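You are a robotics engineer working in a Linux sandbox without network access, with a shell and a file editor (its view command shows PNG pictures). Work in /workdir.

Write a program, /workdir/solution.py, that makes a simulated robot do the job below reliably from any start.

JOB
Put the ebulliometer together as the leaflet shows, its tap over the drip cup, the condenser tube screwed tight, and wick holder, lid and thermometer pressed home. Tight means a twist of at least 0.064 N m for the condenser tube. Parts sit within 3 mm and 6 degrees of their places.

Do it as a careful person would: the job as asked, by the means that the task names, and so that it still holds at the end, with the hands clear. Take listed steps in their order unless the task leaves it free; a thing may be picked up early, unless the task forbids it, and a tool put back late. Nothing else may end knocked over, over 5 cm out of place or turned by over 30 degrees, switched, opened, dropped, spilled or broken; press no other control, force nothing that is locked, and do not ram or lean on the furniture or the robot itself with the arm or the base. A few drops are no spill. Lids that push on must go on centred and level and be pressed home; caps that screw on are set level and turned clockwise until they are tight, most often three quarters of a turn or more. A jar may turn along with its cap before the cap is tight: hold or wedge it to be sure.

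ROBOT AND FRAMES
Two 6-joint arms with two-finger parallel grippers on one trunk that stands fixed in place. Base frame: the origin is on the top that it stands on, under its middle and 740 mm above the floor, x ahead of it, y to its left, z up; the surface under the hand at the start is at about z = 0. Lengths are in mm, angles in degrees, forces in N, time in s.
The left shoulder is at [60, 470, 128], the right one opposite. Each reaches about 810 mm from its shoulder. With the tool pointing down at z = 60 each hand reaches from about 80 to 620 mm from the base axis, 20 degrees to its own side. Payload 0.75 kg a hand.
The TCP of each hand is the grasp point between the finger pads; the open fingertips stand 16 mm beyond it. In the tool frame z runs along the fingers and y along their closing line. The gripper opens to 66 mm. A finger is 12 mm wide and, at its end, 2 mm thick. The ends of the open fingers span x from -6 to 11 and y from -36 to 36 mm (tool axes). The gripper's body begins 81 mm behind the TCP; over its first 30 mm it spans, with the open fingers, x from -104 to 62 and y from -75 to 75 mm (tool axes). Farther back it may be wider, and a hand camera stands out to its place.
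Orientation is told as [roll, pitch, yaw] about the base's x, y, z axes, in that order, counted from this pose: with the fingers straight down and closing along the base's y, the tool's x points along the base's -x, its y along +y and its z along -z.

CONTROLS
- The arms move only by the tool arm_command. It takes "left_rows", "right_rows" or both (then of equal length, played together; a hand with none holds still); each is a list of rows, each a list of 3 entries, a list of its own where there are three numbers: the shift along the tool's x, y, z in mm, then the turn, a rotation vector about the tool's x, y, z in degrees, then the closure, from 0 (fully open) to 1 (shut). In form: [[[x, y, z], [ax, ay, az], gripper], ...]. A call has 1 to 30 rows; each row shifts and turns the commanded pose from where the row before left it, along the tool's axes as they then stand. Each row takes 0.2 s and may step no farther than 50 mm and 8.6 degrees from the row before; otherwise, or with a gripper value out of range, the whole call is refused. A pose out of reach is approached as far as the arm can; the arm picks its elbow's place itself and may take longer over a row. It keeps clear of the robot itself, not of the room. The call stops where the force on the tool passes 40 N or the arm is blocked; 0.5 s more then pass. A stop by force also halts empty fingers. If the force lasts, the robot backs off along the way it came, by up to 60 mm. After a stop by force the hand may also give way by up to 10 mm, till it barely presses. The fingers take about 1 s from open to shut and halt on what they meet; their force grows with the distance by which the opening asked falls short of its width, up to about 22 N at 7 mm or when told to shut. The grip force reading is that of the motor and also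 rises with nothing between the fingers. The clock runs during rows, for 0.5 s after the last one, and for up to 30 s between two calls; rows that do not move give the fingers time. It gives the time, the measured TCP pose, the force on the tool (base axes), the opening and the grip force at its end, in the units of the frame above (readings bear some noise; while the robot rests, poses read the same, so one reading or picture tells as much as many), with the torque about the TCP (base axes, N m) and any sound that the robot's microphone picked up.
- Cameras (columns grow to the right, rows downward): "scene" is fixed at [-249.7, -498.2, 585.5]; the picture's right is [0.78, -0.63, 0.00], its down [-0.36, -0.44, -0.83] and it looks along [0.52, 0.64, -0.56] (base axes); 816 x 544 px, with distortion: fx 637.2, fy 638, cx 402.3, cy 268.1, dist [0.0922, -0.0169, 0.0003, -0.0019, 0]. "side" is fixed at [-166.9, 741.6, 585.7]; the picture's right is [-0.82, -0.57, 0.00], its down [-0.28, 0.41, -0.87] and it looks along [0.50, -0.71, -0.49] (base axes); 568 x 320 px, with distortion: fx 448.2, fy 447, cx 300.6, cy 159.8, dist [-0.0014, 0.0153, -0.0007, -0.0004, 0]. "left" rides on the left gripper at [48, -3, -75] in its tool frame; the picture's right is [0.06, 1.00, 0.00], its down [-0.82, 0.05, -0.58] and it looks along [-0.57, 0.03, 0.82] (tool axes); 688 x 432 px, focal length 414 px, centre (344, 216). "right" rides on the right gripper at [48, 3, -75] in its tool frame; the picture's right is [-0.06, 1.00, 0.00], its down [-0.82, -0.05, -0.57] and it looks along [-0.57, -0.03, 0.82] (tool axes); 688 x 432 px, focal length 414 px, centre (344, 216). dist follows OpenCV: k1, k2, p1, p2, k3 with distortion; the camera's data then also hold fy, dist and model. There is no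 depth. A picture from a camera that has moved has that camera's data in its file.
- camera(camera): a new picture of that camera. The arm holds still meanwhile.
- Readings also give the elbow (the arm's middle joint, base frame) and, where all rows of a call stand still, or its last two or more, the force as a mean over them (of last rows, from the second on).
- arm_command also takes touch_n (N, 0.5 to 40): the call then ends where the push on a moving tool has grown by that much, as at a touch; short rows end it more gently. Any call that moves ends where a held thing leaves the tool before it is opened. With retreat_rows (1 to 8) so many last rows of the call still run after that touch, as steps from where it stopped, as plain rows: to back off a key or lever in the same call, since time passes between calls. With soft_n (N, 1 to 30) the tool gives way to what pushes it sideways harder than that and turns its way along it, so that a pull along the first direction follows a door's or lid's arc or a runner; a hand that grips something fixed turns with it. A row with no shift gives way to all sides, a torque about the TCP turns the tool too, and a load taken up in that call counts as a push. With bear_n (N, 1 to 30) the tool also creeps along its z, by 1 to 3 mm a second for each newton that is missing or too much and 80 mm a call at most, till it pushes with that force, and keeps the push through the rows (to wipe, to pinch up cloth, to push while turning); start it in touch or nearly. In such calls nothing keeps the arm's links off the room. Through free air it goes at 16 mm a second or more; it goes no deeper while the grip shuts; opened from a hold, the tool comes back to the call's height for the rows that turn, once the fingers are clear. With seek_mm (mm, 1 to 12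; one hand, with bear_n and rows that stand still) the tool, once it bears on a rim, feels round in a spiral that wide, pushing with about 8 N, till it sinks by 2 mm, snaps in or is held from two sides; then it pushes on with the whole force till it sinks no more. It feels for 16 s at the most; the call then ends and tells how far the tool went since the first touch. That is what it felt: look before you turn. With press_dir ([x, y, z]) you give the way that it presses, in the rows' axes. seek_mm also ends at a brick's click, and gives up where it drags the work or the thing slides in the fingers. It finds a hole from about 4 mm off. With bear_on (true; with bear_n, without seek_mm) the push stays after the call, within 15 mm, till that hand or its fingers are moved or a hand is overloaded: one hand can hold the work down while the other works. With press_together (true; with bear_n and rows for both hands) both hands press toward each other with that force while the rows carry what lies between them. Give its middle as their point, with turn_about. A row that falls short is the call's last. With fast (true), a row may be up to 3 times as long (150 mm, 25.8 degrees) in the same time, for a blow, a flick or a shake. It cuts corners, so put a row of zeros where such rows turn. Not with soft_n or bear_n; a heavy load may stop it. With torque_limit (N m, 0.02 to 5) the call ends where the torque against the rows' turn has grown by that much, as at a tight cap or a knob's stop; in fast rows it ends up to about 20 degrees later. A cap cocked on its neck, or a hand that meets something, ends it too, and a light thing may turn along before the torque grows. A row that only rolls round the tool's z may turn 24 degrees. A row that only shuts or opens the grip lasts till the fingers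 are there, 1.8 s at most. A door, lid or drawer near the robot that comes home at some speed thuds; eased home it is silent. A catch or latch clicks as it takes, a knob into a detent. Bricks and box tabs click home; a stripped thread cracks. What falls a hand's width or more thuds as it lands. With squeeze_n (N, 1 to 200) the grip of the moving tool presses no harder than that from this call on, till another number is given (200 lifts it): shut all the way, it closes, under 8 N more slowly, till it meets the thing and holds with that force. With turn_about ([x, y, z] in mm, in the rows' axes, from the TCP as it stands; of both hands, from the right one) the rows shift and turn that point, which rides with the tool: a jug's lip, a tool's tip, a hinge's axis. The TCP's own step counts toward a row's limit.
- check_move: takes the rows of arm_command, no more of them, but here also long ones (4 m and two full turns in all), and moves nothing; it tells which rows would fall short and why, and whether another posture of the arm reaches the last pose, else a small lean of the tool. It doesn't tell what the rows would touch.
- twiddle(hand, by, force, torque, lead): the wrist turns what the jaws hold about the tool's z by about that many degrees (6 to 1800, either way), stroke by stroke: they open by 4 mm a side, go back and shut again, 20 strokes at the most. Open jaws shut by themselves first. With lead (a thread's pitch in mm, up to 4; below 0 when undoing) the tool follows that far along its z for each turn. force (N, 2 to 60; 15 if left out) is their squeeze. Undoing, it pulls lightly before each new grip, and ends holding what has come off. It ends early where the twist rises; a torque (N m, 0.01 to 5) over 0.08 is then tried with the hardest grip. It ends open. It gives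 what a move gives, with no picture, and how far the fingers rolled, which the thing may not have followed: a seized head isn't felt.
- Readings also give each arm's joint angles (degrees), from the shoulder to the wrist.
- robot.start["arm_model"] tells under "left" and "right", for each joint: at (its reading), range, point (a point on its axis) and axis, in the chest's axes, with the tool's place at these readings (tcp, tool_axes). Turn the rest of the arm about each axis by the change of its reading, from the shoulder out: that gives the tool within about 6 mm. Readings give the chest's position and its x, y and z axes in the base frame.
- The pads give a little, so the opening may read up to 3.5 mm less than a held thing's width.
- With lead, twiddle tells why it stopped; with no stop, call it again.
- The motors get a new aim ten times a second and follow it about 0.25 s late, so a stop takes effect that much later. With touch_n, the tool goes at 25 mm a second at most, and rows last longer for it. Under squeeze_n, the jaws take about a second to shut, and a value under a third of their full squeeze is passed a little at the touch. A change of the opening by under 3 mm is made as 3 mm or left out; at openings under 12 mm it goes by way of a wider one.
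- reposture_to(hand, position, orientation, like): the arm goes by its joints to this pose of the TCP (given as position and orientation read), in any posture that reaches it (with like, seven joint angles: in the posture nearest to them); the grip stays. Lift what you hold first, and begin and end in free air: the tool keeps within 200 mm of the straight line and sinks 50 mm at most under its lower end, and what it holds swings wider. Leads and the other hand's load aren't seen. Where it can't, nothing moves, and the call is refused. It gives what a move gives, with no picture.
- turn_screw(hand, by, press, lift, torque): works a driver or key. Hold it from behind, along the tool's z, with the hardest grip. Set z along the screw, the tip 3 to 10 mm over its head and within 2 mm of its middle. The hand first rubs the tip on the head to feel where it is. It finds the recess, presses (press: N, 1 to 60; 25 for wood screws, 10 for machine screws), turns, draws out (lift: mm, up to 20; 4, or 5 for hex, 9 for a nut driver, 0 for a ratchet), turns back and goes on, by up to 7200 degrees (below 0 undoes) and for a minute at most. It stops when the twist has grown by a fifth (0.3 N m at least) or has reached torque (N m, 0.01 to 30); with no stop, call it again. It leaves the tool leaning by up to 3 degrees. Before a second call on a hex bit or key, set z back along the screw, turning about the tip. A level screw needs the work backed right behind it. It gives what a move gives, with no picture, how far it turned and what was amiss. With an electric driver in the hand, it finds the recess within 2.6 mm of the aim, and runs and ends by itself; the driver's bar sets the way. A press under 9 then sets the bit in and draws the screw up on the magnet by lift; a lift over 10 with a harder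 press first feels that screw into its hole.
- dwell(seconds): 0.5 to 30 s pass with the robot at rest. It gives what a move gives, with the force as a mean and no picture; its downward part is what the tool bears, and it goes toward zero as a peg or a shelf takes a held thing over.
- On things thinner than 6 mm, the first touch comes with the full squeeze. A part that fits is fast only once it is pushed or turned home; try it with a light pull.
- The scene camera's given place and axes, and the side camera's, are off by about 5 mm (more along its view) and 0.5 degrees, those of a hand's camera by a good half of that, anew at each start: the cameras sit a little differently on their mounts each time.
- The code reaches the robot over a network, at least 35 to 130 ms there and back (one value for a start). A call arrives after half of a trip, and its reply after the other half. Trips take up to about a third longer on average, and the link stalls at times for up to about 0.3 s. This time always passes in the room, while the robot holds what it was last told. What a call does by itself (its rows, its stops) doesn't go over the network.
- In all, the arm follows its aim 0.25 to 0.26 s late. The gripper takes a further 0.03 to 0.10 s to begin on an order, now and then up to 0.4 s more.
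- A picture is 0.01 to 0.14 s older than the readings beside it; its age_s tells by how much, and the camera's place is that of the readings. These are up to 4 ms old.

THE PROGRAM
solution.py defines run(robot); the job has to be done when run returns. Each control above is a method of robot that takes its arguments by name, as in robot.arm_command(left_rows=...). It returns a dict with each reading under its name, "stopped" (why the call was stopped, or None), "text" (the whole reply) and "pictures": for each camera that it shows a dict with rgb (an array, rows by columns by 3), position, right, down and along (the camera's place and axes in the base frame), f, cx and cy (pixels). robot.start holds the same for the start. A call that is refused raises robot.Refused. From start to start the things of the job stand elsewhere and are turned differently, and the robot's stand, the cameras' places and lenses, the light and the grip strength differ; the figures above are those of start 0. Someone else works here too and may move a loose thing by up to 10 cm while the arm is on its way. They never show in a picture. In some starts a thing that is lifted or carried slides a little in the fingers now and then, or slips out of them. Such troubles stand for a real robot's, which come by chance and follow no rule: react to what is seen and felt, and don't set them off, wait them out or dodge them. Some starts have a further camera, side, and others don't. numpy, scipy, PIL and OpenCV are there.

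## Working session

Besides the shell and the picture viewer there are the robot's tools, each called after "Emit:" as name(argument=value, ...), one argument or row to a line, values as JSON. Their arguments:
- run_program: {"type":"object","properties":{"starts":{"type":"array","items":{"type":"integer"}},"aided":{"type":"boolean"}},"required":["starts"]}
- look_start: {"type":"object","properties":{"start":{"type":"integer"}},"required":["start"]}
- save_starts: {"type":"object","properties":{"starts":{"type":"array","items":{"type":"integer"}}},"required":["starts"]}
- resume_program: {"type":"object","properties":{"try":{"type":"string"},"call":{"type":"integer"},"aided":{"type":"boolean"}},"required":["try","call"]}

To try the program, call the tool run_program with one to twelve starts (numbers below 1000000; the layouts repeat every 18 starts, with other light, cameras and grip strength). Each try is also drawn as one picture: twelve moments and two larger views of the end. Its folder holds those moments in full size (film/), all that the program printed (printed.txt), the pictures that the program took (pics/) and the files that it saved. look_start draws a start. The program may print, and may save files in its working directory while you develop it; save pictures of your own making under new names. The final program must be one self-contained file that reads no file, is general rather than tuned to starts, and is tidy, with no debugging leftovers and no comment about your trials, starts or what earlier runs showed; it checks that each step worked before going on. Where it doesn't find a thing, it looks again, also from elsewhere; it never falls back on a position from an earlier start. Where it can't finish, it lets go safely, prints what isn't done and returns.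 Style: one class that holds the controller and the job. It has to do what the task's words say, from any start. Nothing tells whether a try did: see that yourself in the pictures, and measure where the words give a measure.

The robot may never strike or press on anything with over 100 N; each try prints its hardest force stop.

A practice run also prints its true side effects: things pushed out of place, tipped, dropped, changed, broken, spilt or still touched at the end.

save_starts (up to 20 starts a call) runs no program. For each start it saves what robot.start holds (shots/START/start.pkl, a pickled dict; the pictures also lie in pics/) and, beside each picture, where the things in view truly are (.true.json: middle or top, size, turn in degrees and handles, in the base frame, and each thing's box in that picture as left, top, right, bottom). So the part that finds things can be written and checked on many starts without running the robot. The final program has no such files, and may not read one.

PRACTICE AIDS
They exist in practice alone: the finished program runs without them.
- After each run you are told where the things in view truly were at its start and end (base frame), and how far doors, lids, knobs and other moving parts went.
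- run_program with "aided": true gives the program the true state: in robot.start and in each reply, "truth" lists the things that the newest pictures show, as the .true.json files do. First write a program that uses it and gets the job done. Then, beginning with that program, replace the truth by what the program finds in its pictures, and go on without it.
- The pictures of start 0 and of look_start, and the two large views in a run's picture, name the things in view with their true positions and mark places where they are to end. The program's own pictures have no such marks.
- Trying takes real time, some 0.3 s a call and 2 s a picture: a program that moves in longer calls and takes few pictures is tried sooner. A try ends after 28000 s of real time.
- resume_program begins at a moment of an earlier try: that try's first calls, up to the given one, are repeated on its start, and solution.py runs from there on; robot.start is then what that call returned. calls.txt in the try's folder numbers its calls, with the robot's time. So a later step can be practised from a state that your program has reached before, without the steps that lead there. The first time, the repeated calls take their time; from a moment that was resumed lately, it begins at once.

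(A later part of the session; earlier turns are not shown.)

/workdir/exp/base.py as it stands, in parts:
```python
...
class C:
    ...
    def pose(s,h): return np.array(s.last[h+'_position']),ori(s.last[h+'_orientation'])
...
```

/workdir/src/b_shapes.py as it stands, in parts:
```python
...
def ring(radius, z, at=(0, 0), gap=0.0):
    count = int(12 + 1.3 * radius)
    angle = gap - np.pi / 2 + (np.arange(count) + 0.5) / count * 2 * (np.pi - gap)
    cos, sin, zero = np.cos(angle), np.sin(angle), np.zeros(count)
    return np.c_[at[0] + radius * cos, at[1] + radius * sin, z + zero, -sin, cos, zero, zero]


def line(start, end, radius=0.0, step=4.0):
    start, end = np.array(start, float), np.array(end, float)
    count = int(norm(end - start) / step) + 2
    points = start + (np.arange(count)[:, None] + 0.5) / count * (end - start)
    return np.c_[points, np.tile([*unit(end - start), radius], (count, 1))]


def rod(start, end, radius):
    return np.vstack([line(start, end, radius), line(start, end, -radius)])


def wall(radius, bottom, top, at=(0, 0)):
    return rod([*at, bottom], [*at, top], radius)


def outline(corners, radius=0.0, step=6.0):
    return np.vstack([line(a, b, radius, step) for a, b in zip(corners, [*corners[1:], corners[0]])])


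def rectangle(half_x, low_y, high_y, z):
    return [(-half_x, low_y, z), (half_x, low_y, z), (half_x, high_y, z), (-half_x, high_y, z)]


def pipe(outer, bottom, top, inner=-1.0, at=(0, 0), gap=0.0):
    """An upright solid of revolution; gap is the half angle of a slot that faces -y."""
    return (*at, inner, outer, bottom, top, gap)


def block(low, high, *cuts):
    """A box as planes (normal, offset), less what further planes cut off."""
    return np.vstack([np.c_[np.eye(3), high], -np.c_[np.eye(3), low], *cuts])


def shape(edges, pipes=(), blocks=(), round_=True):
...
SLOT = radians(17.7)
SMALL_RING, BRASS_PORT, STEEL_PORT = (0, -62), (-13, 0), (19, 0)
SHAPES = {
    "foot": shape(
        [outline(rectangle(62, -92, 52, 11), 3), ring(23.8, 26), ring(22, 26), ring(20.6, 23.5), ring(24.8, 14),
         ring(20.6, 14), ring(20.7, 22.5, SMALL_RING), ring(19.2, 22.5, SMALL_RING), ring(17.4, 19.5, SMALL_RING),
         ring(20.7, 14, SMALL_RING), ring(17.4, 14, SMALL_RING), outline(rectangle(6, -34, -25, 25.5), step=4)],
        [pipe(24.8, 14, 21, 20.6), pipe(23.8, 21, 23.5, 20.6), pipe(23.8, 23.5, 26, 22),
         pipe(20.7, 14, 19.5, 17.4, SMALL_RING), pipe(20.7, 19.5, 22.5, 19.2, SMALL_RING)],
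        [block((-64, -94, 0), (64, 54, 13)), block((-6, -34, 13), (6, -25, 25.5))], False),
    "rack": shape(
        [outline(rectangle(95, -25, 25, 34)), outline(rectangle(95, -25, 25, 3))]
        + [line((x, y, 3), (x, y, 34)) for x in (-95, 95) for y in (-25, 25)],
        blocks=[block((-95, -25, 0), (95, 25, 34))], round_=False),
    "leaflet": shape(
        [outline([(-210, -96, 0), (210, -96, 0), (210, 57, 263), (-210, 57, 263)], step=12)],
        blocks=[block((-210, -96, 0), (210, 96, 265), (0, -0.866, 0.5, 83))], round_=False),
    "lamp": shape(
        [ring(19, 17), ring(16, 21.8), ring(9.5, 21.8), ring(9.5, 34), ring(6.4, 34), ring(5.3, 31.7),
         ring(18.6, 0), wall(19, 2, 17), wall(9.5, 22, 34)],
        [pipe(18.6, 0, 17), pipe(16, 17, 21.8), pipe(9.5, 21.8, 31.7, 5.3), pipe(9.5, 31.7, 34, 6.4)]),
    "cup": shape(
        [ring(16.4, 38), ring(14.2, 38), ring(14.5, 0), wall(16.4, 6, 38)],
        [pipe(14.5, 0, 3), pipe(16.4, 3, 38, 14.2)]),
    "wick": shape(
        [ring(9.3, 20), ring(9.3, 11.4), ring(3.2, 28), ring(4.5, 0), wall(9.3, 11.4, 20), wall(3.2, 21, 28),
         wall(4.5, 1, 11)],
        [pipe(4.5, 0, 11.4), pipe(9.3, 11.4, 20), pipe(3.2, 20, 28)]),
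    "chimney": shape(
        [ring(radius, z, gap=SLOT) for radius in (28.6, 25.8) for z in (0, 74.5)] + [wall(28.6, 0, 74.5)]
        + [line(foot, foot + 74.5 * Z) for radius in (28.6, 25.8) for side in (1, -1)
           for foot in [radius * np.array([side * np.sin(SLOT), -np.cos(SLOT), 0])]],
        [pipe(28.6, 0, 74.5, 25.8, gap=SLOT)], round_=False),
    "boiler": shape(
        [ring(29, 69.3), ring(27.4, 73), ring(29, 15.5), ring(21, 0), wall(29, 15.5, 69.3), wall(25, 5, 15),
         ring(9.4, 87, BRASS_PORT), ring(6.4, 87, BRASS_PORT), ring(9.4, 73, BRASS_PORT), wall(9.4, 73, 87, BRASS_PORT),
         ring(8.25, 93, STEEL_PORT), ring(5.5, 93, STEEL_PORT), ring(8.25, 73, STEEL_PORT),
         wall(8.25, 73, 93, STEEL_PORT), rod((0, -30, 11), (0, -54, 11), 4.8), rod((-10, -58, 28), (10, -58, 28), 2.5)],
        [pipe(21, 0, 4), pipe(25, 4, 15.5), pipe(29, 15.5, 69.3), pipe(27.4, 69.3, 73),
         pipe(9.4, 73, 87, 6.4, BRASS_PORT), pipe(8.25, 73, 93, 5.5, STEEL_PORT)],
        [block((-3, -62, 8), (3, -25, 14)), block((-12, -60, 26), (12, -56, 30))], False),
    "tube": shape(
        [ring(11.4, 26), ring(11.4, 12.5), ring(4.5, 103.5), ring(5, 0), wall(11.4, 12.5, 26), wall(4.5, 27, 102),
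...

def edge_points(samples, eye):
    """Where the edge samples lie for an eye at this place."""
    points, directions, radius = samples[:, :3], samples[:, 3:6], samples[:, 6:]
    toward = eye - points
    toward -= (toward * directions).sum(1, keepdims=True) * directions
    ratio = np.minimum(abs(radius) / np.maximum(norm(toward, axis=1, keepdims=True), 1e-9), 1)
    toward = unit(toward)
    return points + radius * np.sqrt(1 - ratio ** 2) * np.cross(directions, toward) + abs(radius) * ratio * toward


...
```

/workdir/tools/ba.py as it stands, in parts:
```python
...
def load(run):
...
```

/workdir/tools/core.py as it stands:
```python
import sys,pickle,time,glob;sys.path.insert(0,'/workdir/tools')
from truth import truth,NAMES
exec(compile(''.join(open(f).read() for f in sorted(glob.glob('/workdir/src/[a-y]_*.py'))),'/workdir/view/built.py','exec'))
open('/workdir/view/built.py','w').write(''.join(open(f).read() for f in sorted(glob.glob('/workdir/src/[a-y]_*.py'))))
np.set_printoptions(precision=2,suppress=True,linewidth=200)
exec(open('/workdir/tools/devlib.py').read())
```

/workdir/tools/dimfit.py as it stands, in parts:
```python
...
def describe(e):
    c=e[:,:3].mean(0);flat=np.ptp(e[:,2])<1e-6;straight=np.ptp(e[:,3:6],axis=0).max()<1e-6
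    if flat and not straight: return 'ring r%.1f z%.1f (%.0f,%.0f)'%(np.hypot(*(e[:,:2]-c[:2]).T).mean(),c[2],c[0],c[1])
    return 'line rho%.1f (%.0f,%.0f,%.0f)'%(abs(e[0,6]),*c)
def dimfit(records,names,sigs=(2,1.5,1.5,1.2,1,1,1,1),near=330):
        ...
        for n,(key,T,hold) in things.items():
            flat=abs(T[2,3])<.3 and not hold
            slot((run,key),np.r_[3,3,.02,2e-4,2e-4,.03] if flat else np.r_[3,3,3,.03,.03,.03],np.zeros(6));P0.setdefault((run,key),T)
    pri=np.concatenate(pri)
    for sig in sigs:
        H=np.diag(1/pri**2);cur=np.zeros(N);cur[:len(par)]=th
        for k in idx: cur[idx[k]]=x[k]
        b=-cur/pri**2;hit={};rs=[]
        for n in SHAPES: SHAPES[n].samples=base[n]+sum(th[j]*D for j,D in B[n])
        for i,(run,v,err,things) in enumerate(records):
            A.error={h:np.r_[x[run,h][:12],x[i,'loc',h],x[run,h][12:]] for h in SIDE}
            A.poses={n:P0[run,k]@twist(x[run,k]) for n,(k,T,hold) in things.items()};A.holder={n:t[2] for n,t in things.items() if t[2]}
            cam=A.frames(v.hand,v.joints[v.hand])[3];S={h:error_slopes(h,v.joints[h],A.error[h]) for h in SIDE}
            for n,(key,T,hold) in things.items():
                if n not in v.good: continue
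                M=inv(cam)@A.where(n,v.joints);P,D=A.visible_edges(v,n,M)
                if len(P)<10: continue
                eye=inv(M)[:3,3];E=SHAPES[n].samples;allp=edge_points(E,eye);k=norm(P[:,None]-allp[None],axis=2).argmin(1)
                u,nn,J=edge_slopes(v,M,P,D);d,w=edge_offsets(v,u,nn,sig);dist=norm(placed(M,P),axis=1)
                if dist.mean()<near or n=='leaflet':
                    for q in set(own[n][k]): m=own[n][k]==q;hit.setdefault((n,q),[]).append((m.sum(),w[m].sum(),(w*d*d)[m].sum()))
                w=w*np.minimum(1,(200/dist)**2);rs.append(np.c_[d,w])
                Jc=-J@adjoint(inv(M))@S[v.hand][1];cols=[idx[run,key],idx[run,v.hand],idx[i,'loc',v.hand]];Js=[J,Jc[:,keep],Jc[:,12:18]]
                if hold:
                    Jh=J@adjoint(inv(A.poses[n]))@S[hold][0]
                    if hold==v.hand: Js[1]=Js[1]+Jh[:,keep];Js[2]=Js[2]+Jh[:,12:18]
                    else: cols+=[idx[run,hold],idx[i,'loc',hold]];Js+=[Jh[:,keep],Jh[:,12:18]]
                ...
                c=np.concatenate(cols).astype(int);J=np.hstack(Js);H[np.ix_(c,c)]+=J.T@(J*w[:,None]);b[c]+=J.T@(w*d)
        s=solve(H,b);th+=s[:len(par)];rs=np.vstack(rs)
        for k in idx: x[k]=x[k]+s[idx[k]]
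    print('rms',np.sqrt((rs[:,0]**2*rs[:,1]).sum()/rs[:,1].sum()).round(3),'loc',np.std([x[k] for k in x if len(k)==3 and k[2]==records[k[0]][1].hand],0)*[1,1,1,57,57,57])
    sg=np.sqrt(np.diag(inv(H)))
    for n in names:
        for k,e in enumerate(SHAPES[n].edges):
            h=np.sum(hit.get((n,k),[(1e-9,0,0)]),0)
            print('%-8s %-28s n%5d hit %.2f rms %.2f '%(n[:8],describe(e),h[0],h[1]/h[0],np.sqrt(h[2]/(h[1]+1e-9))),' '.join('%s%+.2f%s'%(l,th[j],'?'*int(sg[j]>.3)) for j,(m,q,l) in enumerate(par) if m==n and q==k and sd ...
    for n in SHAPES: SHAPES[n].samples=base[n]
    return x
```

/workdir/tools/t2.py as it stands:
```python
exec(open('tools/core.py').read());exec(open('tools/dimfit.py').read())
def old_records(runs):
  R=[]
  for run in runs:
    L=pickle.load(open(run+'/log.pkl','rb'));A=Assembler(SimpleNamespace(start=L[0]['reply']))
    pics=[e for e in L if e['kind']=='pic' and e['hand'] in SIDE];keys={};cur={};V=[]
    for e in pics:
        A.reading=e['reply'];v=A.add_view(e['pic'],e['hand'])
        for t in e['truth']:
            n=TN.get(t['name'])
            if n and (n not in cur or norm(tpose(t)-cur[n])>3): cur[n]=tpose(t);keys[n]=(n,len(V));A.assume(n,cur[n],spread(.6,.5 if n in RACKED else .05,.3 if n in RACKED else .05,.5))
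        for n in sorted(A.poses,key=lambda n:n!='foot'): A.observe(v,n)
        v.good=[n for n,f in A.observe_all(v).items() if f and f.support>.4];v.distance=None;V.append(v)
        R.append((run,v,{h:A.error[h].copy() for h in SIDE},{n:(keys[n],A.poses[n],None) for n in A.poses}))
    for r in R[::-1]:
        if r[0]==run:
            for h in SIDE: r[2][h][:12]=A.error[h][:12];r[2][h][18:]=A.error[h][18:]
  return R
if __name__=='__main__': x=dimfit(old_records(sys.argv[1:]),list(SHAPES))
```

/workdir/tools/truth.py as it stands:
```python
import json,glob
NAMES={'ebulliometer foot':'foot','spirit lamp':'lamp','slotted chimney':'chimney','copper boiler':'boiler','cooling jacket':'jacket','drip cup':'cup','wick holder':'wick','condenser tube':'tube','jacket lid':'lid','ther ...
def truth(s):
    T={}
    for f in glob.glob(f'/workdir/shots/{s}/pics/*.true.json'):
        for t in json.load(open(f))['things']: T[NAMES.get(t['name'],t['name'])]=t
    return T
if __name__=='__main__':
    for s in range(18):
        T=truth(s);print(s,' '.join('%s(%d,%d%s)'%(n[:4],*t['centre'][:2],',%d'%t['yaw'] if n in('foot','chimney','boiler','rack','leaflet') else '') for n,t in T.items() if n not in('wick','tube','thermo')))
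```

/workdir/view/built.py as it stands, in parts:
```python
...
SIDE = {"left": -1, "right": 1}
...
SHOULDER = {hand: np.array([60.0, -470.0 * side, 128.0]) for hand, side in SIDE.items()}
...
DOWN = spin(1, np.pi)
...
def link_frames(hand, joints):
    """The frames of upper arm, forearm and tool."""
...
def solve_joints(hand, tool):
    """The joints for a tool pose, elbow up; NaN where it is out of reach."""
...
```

```bash
cd /workdir; python3 - <<'E'
s=open('tools/dimfit.py').read()
s=s.replace("        for n in SHAPES: SHAPES[n].samples=base[n]+sum(th[j]*D for j,D in B[n])\n","        now={n:base[n]+sum(th[j]*D for j,D in B[n]) for n in SHAPES}\n")
s=s.replace("k=norm(P[:,None]-allp[None],axis=2).argmin(1)\n","k=norm(P[:,None]-allp[None],axis=2).argmin(1);E=now[n];P=edge_points(E[k],eye)\n")
s=s.replace("            print('%-8s %-28s","            if h[0]>0: print('%-8s %-28s")
s=s.replace("""n%5d hit %.2f rms %.2f '%(n[:8],describe(e),h[0],h[1]/h[0],np.sqrt(h[2]/(h[1]+1e-9)))""","""n%d %.2f %.2f'%(n[:4],describe(e),h[0],h[1]/h[0],np.sqrt(h[2]/(h[1]+1e-9)))""").replace("'%-8s %-28s n","'%s %s n").replace("if h[0]>0:","if h[0]>.5:")
open('tools/dimfit.py','w').write(s)
s=open('src/b_shapes.py').read()
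for a,b in [
("outline(rectangle(62, -92, 52, 11), 3), ring(23.8, 26), ring(22, 26), ring(20.6, 23.5), ring(24.8, 14),","outline(rectangle(59, -89, 49, 9.4), 6), ring(23.6, 26), ring(22.1, 26), ring(20.7, 23.5), ring(24.7, 14.7),"),
("ring(20.6, 14), ring(20.7, 22.5, SMALL_RING), ring(19.2, 22.5, SMALL_RING), ring(17.4, 19.5, SMALL_RING),","ring(20.6, 23, SMALL_RING), ring(17.3, 20, SMALL_RING),"),
("ring(20.7, 14, SMALL_RING), ring(17.4, 14, SMALL_RING), outline","ring(20.6, 14.7, SMALL_RING), outline"),
("pipe(24.8, 14, 21, 20.6), pipe(23.8, 21, 23.5, 20.6), pipe(23.8, 23.5, 26, 22),","pipe(24.7, 14, 21, 20.7), pipe(23.6, 21, 23.5, 20.7), pipe(23.6, 23.5, 26, 22.1),"),
("pipe(20.7, 14, 19.5, 17.4, SMALL_RING), pipe(20.7, 19.5, 22.5, 19.2, SMALL_RING)","pipe(20.6, 14, 20, 17.3, SMALL_RING), pipe(20.6, 20, 23, 19.3, SMALL_RING)"),
("block((-64, -94, 0), (64, 54, 13))","block((-63, -93, 0), (63, 53, 13))"),
("rectangle(95, -25, 25, 3)","rectangle(95, -25, 25, 4)"),
]:
    assert a in s,a;s=s.replace(a,b)
open('src/b_shapes.py','w').write(s)
E
time OMP_NUM_THREADS=2 python3 tools/t2.py runs/003_start0 runs/005_start10 runs/005_start16 | grep -v "^rack l\|^chim line rho0"
```

```text
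rms 0.376 loc [0.19 0.18 0.18 0.06 0.05 0.04]
foot ring r73.3 z9.4 (-0,-20) n759 0.87 0.21 rho+0.45 z-0.17 r-0.60 y+0.03
foot ring r23.6 z26.0 (-0,0) n444 0.86 0.26 z+0.08 r-0.05
foot ring r22.1 z26.0 (-0,0) n419 0.78 0.68 z+0.85 r+0.04
foot ring r20.7 z23.5 (-0,0) n345 0.84 0.57 z-0.11 r+0.04
foot ring r24.7 z14.7 (0,0) n176 0.80 0.56 z+0.09 r-0.08
foot ring r20.6 z23.0 (0,-62) n368 0.87 0.22 z-0.00 r-0.01 y+0.01
foot ring r17.3 z20.0 (0,-62) n319 0.76 0.71 z+0.28 r-0.56 y-0.03
foot ring r20.6 z14.7 (0,-62) n180 0.80 0.60 z-0.07 r-0.52 y+0.04
foot ring r6.0 z25.5 (0,-30) n194 0.87 0.32 z+0.10 r-0.02 y+0.19
rack ring r65.2 z34.0 (-0,0) n564 0.85 0.29 
rack ring r65.2 z4.0 (-0,0) n278 0.87 0.31 z+0.61 r+0.35
leaf line rho0.0 (-0,-19,131) n2996 0.70 0.66 x-0.18? y+0.50?
lamp ring r19.0 z17.0 (-0,0) n299 0.82 0.27 z+0.11 r-0.04
lamp ring r16.0 z21.8 (-0,0) n274 0.85 0.25 z+0.08 r+0.00
lamp ring r9.5 z21.8 (-0,0) n115 0.81 0.30 z-0.18 r-0.22
lamp ring r9.5 z34.0 (-0,0) n224 0.77 0.29 z-0.21 r+0.09
lamp ring r6.4 z34.0 (0,0) n182 0.86 0.34 z-0.12 r+0.04
lamp ring r5.3 z31.7 (-0,0) n139 0.82 0.53 z+0.35 r+0.30
lamp ring r18.6 z0.0 (0,0) n126 0.77 0.46 r+0.08
lamp line rho19.0 (0,0,10) n90 0.61 0.32 rho-0.14
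lamp line rho9.5 (0,0,28) n95 0.78 0.33 rho-0.15
cup ring r16.4 z38.0 (0,0) n357 0.86 0.25 z-0.12 r+0.06
cup ring r14.2 z38.0 (-0,0) n325 0.87 0.19 z-0.02 r+0.18
cup ring r14.5 z0.0 (-0,0) n30 0.73 0.46 r-0.14
cup line rho16.4 (0,0,22) n215 0.83 0.47 rho-0.53
wick ring r9.3 z20.0 (0,0) n315 0.81 0.57 z+0.51? r+0.01
wick ring r9.3 z11.4 (0,0) n181 0.78 0.51 z-0.37? r-0.25
wick ring r3.2 z28.0 (-0,0) n214 0.81 0.55 z-0.12? r-0.30
wick line rho9.3 (0,0,16) n112 0.82 0.58 rho-0.28
wick line rho3.2 (0,0,24) n86 0.85 0.43 rho-0.33
chim ring r28.4 z0.0 (0,3) n216 0.85 0.34 r+0.06
chim ring r28.4 z74.5 (0,3) n515 0.87 0.26 z-0.08 r+0.10
chim ring r25.6 z0.0 (0,3) n192 0.84 0.31 r+0.16
chim ring r25.6 z74.5 (0,3) n472 0.87 0.31 z+0.02 r+0.20
chim line rho28.6 (0,0,37) n380 0.77 0.60 rho-0.09
boil ring r29.0 z69.3 (-0,0) n854 0.86 0.26 z+0.18 r+0.32
boil ring r27.4 z73.0 (-0,0) n928 0.73 0.52 z-0.09 r+0.10
boil ring r29.0 z15.5 (-0,0) n456 0.84 0.41 z+1.50 r+0.14
boil line rho29.0 (0,0,42) n639 0.79 0.48 rho+0.09
boil ring r9.4 z87.0 (-13,0) n582 0.86 0.24 z-0.29 r+0.11 x+0.00 y-0.01
boil ring r6.4 z87.0 (-13,0) n489 0.80 0.25 z-0.11 r+0.19 x+0.00 y+0.00
boil ring r9.4 z73.0 (-13,0) n302 0.80 0.42 z-0.33 r-0.03 x-0.06 y-0.03
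boil line rho9.4 (-13,0,80) n239 0.81 0.49 rho-0.06 x-0.03 y+0.02
boil ring r8.2 z93.0 (19,0) n463 0.85 0.19 z-0.28 r-0.02 x-0.08 y-0.09
boil ring r5.5 z93.0 (19,-0) n400 0.85 0.23 z-0.13 r+0.12 x-0.07 y-0.08
boil ring r8.2 z73.0 (19,0) n260 0.83 0.40 z-0.42 r-0.22 x-0.04 y-0.12
boil line rho8.2 (19,0,83) n294 0.81 0.54 rho-0.23 x+0.01 y-0.06
boil line rho4.8 (0,-42,11) n222 0.81 0.54 rho-0.53 z+0.47 x-1.05
boil line rho2.5 (0,-58,28) n244 0.86 0.30 rho-0.01 z-0.01 y-0.25
tube ring r11.4 z26.0 (-0,0) n578 0.86 0.33 z+0.40? r-0.16
tube ring r11.4 z12.5 (-0,0) n353 0.76 0.61 z+0.11? r-0.51
tube ring r4.5 z103.5 (-0,0) n364 0.85 0.34 z-1.24? r+0.37
tube line rho11.4 (0,0,19) n257 0.80 0.65 rho-0.02
tube line rho4.5 (0,0,64) n969 0.85 0.42 rho+0.28
jack ring r18.0 z62.0 (-0,0) n636 0.84 0.30 z+0.18 r-0.01
jack ring r14.6 z62.0 (-0,0) n550 0.86 0.25 z+0.27 r+0.11
jack ring r18.0 z0.0 (-0,0) n250 0.69 0.39 r-0.06
jack line rho18.0 (0,0,31) n568 0.79 0.41 rho-0.19
lid ring r21.4 z12.5 (-0,0) n206 0.86 0.22 z+0.39 r+0.10
lid ring r5.4 z12.5 (-0,-0) n95 0.87 0.22 z+0.56 r+0.27
lid ring r21.4 z0.0 (-0,0) n72 0.84 0.39 r-0.10
lid line rho21.4 (0,0,6) n47 0.83 0.24 rho-0.02
ther ring r7.6 z32.5 (-0,-0) n524 0.80 0.49 z+0.14? r+0.11
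ther ring r7.6 z18.5 (-0,-0) n328 0.87 0.25 z-0.09? r-0.22
ther ring r3.9 z177.0 (-0,-0) n299 0.78 0.45 z-0.04? r-0.40
ther line rho7.6 (0,0,25) n296 0.87 0.18 rho-0.10
ther line rho3.9 (0,0,105) n2402 0.85 0.29 rho-0.11
real	1m30.652s
user	2m42.986s
sys	0m2.045s
```

```bash
cd /workdir; python3 - <<'E'
s=open('src/b_shapes.py').read()
i=s.index('SHAPES = {');j=s.index('def edge_points')
s=s[:i]+'''SHAPES = {
    "foot": shape(
        [outline(rectangle(58.4, -88.4, 48.4, 9.2), 6.4), ring(23.55, 26.1), ring(20.75, 23.4), ring(24.65, 14.8),
         ring(20.6, 23, SMALL_RING), ring(16.9, 20.2, SMALL_RING), ring(20.2, 14.7, SMALL_RING),
         outline(rectangle(6, -33.8, -24.8, 25.6), step=4)],
        [pipe(24.6, 14, 21, 20.8), pipe(23.5, 21, 23.4, 20.8), pipe(23.5, 23.4, 26, 22.1),
         pipe(20.2, 14, 20.2, 17, SMALL_RING), pipe(20.6, 20.2, 23, 19.3, SMALL_RING)],
        [block((-63, -93, 0), (63, 53, 13)), block((-6, -33.8, 13), (6, -24.8, 25.6))], False),
    "rack": shape(
        [outline(rectangle(95, -25, 25, 34)), outline(rectangle(95.3, -25.3, 25.3, 4.5))]
        + [line((x, y, 4), (x, y, 34)) for x in (-95, 95) for y in (-25, 25)],
        blocks=[block((-95, -25, 0), (95, 25, 34))], round_=False),
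    "leaflet": shape(
        [outline([(-210, -95.5, 0), (210, -95.5, 0), (210, 57.5, 263), (-210, 57.5, 263)], step=12)],
        blocks=[block((-210, -95, 0), (210, 96, 265), (0, -0.866, 0.5, 82))], round_=False),
    "lamp": shape(
        [ring(19, 17.1), ring(16, 21.9), ring(9.3, 21.7), ring(9.6, 33.8), ring(6.45, 33.9), ring(5.6, 32),
         ring(18.7, 0), wall(18.9, 2, 17), wall(9.35, 22, 34)],
        [pipe(18.7, 0, 17), pipe(16, 17, 21.7), pipe(9.3, 21.7, 32, 5.6), pipe(9.3, 32, 33.8, 6.5)]),
    "cup": shape(
        [ring(16.45, 37.9), ring(14.4, 38), ring(14.4, 0), wall(16, 8, 38)],
        [pipe(14.4, 0, 4), pipe(16, 4, 37.9, 14.4)]),
    "wick": shape(
        [ring(9.3, 20.4), ring(9.1, 11.1), ring(2.9, 27.9), ring(4.5, 0), wall(9.1, 11.4, 20), wall(2.9, 21, 28),
         wall(4.5, 1, 11)],
        [pipe(4.5, 0, 11.1), pipe(9.1, 11.1, 20.4), pipe(2.9, 20.4, 27.9)]),
    "chimney": shape(
        [ring(radius, z, gap=SLOT) for radius in (28.7, 26) for z in (0, 74.5)] + [wall(28.55, 0, 74.5)]
        + [line(foot, foot + 74.5 * Z) for radius in (28.7, 26) for side in (1, -1)
           for foot in [radius * np.array([side * np.sin(SLOT), -np.cos(SLOT), 0])]],
        [pipe(28.55, 0, 74.5, 26, gap=SLOT)], round_=False),
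    "boiler": shape(
        [ring(29.3, 69.5), ring(27.5, 72.9), ring(29.15, 17), ring(21, 0), wall(29.1, 17, 69.3), wall(25, 5, 15),
         ring(9.5, 86.7, BRASS_PORT), ring(6.6, 86.9, BRASS_PORT), ring(9.4, 72.7, BRASS_PORT),
         ring(8.25, 92.7, STEEL_PORT), ring(5.6, 92.9, STEEL_PORT), ring(8.05, 72.7, STEEL_PORT),
         wall(9.35, 73, 87, BRASS_PORT), wall(8.05, 73, 93, STEEL_PORT),
         rod((0, -30, 11.4), (0, -54, 11.4), 4.5), rod((-10, -58.2, 28), (10, -58.2, 28), 2.5)],
        [pipe(21, 0, 4), pipe(25, 4, 17), pipe(29.1, 17, 69.5), pipe(27.5, 69.5, 72.7),
         pipe(9.35, 72.7, 86.7, 6.6, BRASS_PORT), pipe(8.05, 72.7, 92.7, 5.6, STEEL_PORT)],
        [block((-3, -62, 8), (3, -25, 14)), block((-12, -60, 26), (12, -56.5, 30))], False),
    "tube": shape(
        [ring(11.25, 26.4), ring(11, 12.6), ring(4.85, 102.5), ring(5, 0), wall(11.3, 12.6, 26), wall(4.8, 27, 102),
         wall(5, 1, 12)],
        [pipe(5, 0, 12.6), pipe(11, 12.6, 26.4), pipe(4.8, 26.4, 102.5)]),
    "jacket": shape(
        [ring(18, 62.2), ring(14.7, 62.2), ring(17.95, 0), wall(17.85, 0, 62)],
        [pipe(17.85, 0, 3, 5.5), pipe(17.85, 3, 62.2, 14.7)]),
    "lid": shape(
        [ring(21.5, 12.9), ring(5.65, 13), ring(21.3, 0), wall(21.4, 0, 12.9)],
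        [pipe(21.3, 0, 12.9, 5.7)]),
    "thermometer": shape(
        [ring(7.7, 32.6), ring(7.4, 18.4), ring(3.6, 177), wall(7.5, 18.4, 32.6), wall(3.8, 33, 176), wall(3.5, 2, 18)],
        [pipe(3.5, 0, 18.4), pipe(7.4, 18.4, 32.6), pipe(3.7, 32.6, 177)]),
}


'''+s[j:]
open('src/b_shapes.py','w').write(s)
E
ls runs/004_start0 runs/004_start5; python3 - <<'E'
import pickle,numpy as np
np.set_printoptions(precision=2,suppress=True,linewidth=200)
import sys;sys.path.insert(0,'/workdir/exp')
L=pickle.load(open('/workdir/runs/004_start0/log.pkl','rb'))
print(len(L));print([ (e['kind'],e.get('hand')) for e in L[:12]], L[3].keys())
print(L[3]['reply']['text'][:1500])
E
```

```text
runs/004_start0:
calls.txt
film
film.png
log.pkl
pics
printed.txt
solution.py

runs/004_start5:
calls.txt
film
film.png
log.pkl
pics
printed.txt
solution.py
159
[('start', None), ('go', 'left'), ('go', 'left'), ('go', 'left'), ('go', 'left'), ('go', 'left'), ('go', 'left'), ('go', 'left'), ('go', 'left'), ('go', 'left'), ('go', 'left'), ('go', 'left')] dict_keys(['kind', 'hand', 'p', 'R', 'g', 'reply'])
time_s: 4.3
left_position: [254.8, 311.7, 247.4]
left_orientation: [0.1, -0.2, -37.4]
left_contact_force: [-2.7, 2.8, -3.4]
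left_mean force: [-3.05, 2.33, -3.6]
left_ft_torque: [-0.18, -0.18, 0.02]
left_finger_gap: 66.0
left_grasp_force: 0.1
left_joint angles: [39.2, -20.4, 0.0, 107.1, -0.1, 93.2, 1.7]
left_elbow: [22.1, 501.0, 429.9]
right_position: [325.7, -134.8, 214.6]
right_orientation: [-0.8, 0.6, 0.2]
right_contact_force: [-2.7, -2.8, -2.5]
right_mean force: [-2.31, -3.08, -2.07]
right_ft_torque: [0.1, -0.09, 0.0]
right_finger_gap: 66.0
right_grasp_force: 0.0
right_joint angles: [51.6, 14.2, 0.0, 73.8, 0.0, 93.0, 51.4]
right_elbow: [142.0, -367.0, 404.0]
left joints allow a turn about the tool's z of: [170.0, -170.0]
chest position: [0.0, -0.1, 127.8]
chest axes: [[1.0, 0.0, 0.0], [0.0, 1.0, 0.0], [0.0, 0.0, 1.0]]
```

```bash
cd /workdir; sed -n 8,30p exp/base.py; cat > /tmp/stiff.py <<'E'
exec(open('tools/core.py').read())
def jac(h,q):
    T=link_frames(h,q+np.vstack([np.zeros(6),1e-6*np.eye(6)]))[2]
    return np.c_[T[1:,:3,3]-T[0,:3,3],Rotation.from_matrix(T[1:,:3,:3]@T[0,:3,:3].T).as_rotvec()].T/1e-6
for run in('004_start0','004_start5'):
  L=pickle.load(open(f'runs/{run}/log.pkl','rb'))
  for h in SIDE:
    D=[]
    for e in L:
        if e['kind']!='go' or e['hand']!=h: continue
        r=e['reply'];T=pose(r[h+'_position'],Rotation.from_euler('xyz',r[h+'_orientation'],degrees=True).as_matrix())@DOWN
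        q=solve_joints(h,T);qc=solve_joints(h,pose(e['p'],e['R']));J=jac(h,q)
        tau=J[:3].T@np.array(r.get(h+'_mean force',r[h+'_contact_force']))/1000+J[3:].T@r[h+'_ft_torque']
        u,f,t=link_frames(h,q);rad=lambda p:np.hypot(*(p[:2]-SHOULDER[h][:2]))/1000
        D.append(np.r_[qc-q,tau,rad(f[:3,3]),rad(t[:3,3]),1])
    if len(D)<10: continue
    D=np.array(D);print(run,h,len(D),'tau range',np.percentile(D[:,6:12],10,0),np.percentile(D[:,6:12],90,0))
    for i in range(6):
        A=np.c_[D[:,6+i],D[:,12:]];c=np.linalg.lstsq(A,D[:,i],rcond=None)[0];res=D[:,i]-A@c
        print('   j',i+1,'k',(-1/c[0]).round(1),'res deg',np.degrees(res.std()).round(3),'play',np.degrees(np.percentile(D[:,i]-D[:,12:]@c[1:],[8,92])),'mean',np.degrees(D[:,i].mean()).round(2))
E
python3 /tmp/stiff.py
```

```text
        s.r=robot; s.last=robot.start; s.log=[dict(kind='start',reply={k:v for k,v in robot.start.items() if k!='pictures'})]
        s.cmd={h:s.pose(h) for h in('left','right')}; s.g={'left':0,'right':0}
        s.truth={t['name']:t for t in robot.start.get('truth',[])}
    def pose(s,h): return np.array(s.last[h+'_position']),ori(s.last[h+'_orientation'])
    def go(s,h,p,R,g=None,step=40,hold=0,verbose=False,**k):
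        if g is None: g=s.g[h]
        s.g[h]=g
        p0,Ra=s.cmd[h]; p=np.array(p,float)
        rv=Rot.from_matrix(Ra.T@R).as_rotvec()
        n=int(max(1,np.ceil(np.linalg.norm(p-p0)/step),np.ceil(np.degrees(np.linalg.norm(rv))/8)))
        rows=[];Rc=Ra
        for i in range(n):
            rows.append([list(map(float,Rc.T@(p-p0)/n)),list(map(float,np.degrees(rv)/n)),g]); Rc=Rc@Rot.from_rotvec(rv/n).as_matrix()
        rows+=[[[0,0,0],[0,0,0],g]]*hold
        for i in range(0,len(rows),30):
            s.last=s.r.arm_command(**{h+'_rows':rows[i:i+30]},**k)
        s.cmd[h]=(p,R)
        s.log.append(dict(kind='go',hand=h,p=p,R=R,g=g,reply=s.last))
        if verbose or s.last['stopped']: print('go',h,p.round(1),n,s.last['time_s'],s.last[h+'_position'],s.last[h+'_orientation'],s.last[h+'_contact_force'],s.last[h+'_finger_gap'],s.last['stopped'])
    def snap(s,h,tag=''):
        r=s.r.camera(camera=h); P=r['pictures'][h]
        s.log.append(dict(kind='pic',hand=h,tag=tag,pic=P,reply=s.last,truth=r.get('truth')))
        for t in r.get('truth',[]): s.truth[t['name']]=t
004_start0 left 79 tau range [-0.23 -0.75 -2.03 -0.12 -1.33 -0.03] [0.21 0.66 2.15 0.09 1.27 0.03]
   j 1 k 243.3 res deg 0.168 play [-0.24  0.22] mean 0.08
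   j 2 k -137.2 res deg 0.384 play [-0.6   0.52] mean -0.78
   j 3 k 432.7 res deg 0.294 play [-0.52  0.55] mean -0.35
   j 4 k 140.2 res deg 0.15 play [-0.22  0.12] mean 0.07
   j 5 k -623.8 res deg 0.234 play [-0.35  0.34] mean -0.15
   j 6 k 53.0 res deg 0.2 play [-0.28  0.26] mean 0.11
004_start0 right 79 tau range [-0.25 -0.4  -2.15 -0.13 -1.57 -0.03] [0.21 1.05 1.59 0.11 0.82 0.04]
   j 1 k 751.6 res deg 0.163 play [-0.22  0.24] mean -0.19
   j 2 k -916.1 res deg 0.375 play [-0.47  0.62] mean -0.99
   j 3 k 366.1 res deg 0.337 play [-0.5   0.67] mean -0.35
   j 4 k 102.4 res deg 0.157 play [-0.25  0.24] mean 0.17
   j 5 k -1293.1 res deg 0.223 play [-0.35  0.27] mean -0.04
   j 6 k 220.1 res deg 0.207 play [-0.33  0.26] mean -0.12
004_start5 left 79 tau range [-0.36 -0.93 -2.29 -0.16 -1.33 -0.03] [0.24 0.67 2.18 0.12 1.27 0.03]
   j 1 k 63.7 res deg 0.204 play [-0.21  0.32] mean 0.09
   j 2 k -693.9 res deg 0.438 play [-0.7   0.61] mean -0.6
   j 3 k 265.8 res deg 0.296 play [-0.65  0.67] mean -0.4
   j 4 k 530.3 res deg 0.163 play [-0.3   0.16] mean 0.14
   j 5 k -421.5 res deg 0.245 play [-0.35  0.38] mean -0.15
   j 6 k 11.6 res deg 0.189 play [-0.46  0.24] mean -0.03
004_start5 right 79 tau range [-0.31 -0.57 -2.77 -0.16 -1.83 -0.03] [0.21 1.13 2.2  0.08 1.05 0.03]
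   j 1 k 371.6 res deg 0.184 play [-0.24  0.29] mean -0.09
   j 2 k -308.1 res deg 0.359 play [-0.46  0.68] mean -0.9
   j 3 k 310.1 res deg 0.28 play [-0.66  0.63] mean -0.4
   j 4 k 169.3 res deg 0.143 play [-0.22  0.19] mean 0.08
   j 5 k -813.0 res deg 0.22 play [-0.39  0.31] mean -0.01
   j 6 k 49.5 res deg 0.197 play [-0.33  0.3 ] mean 0.05
```

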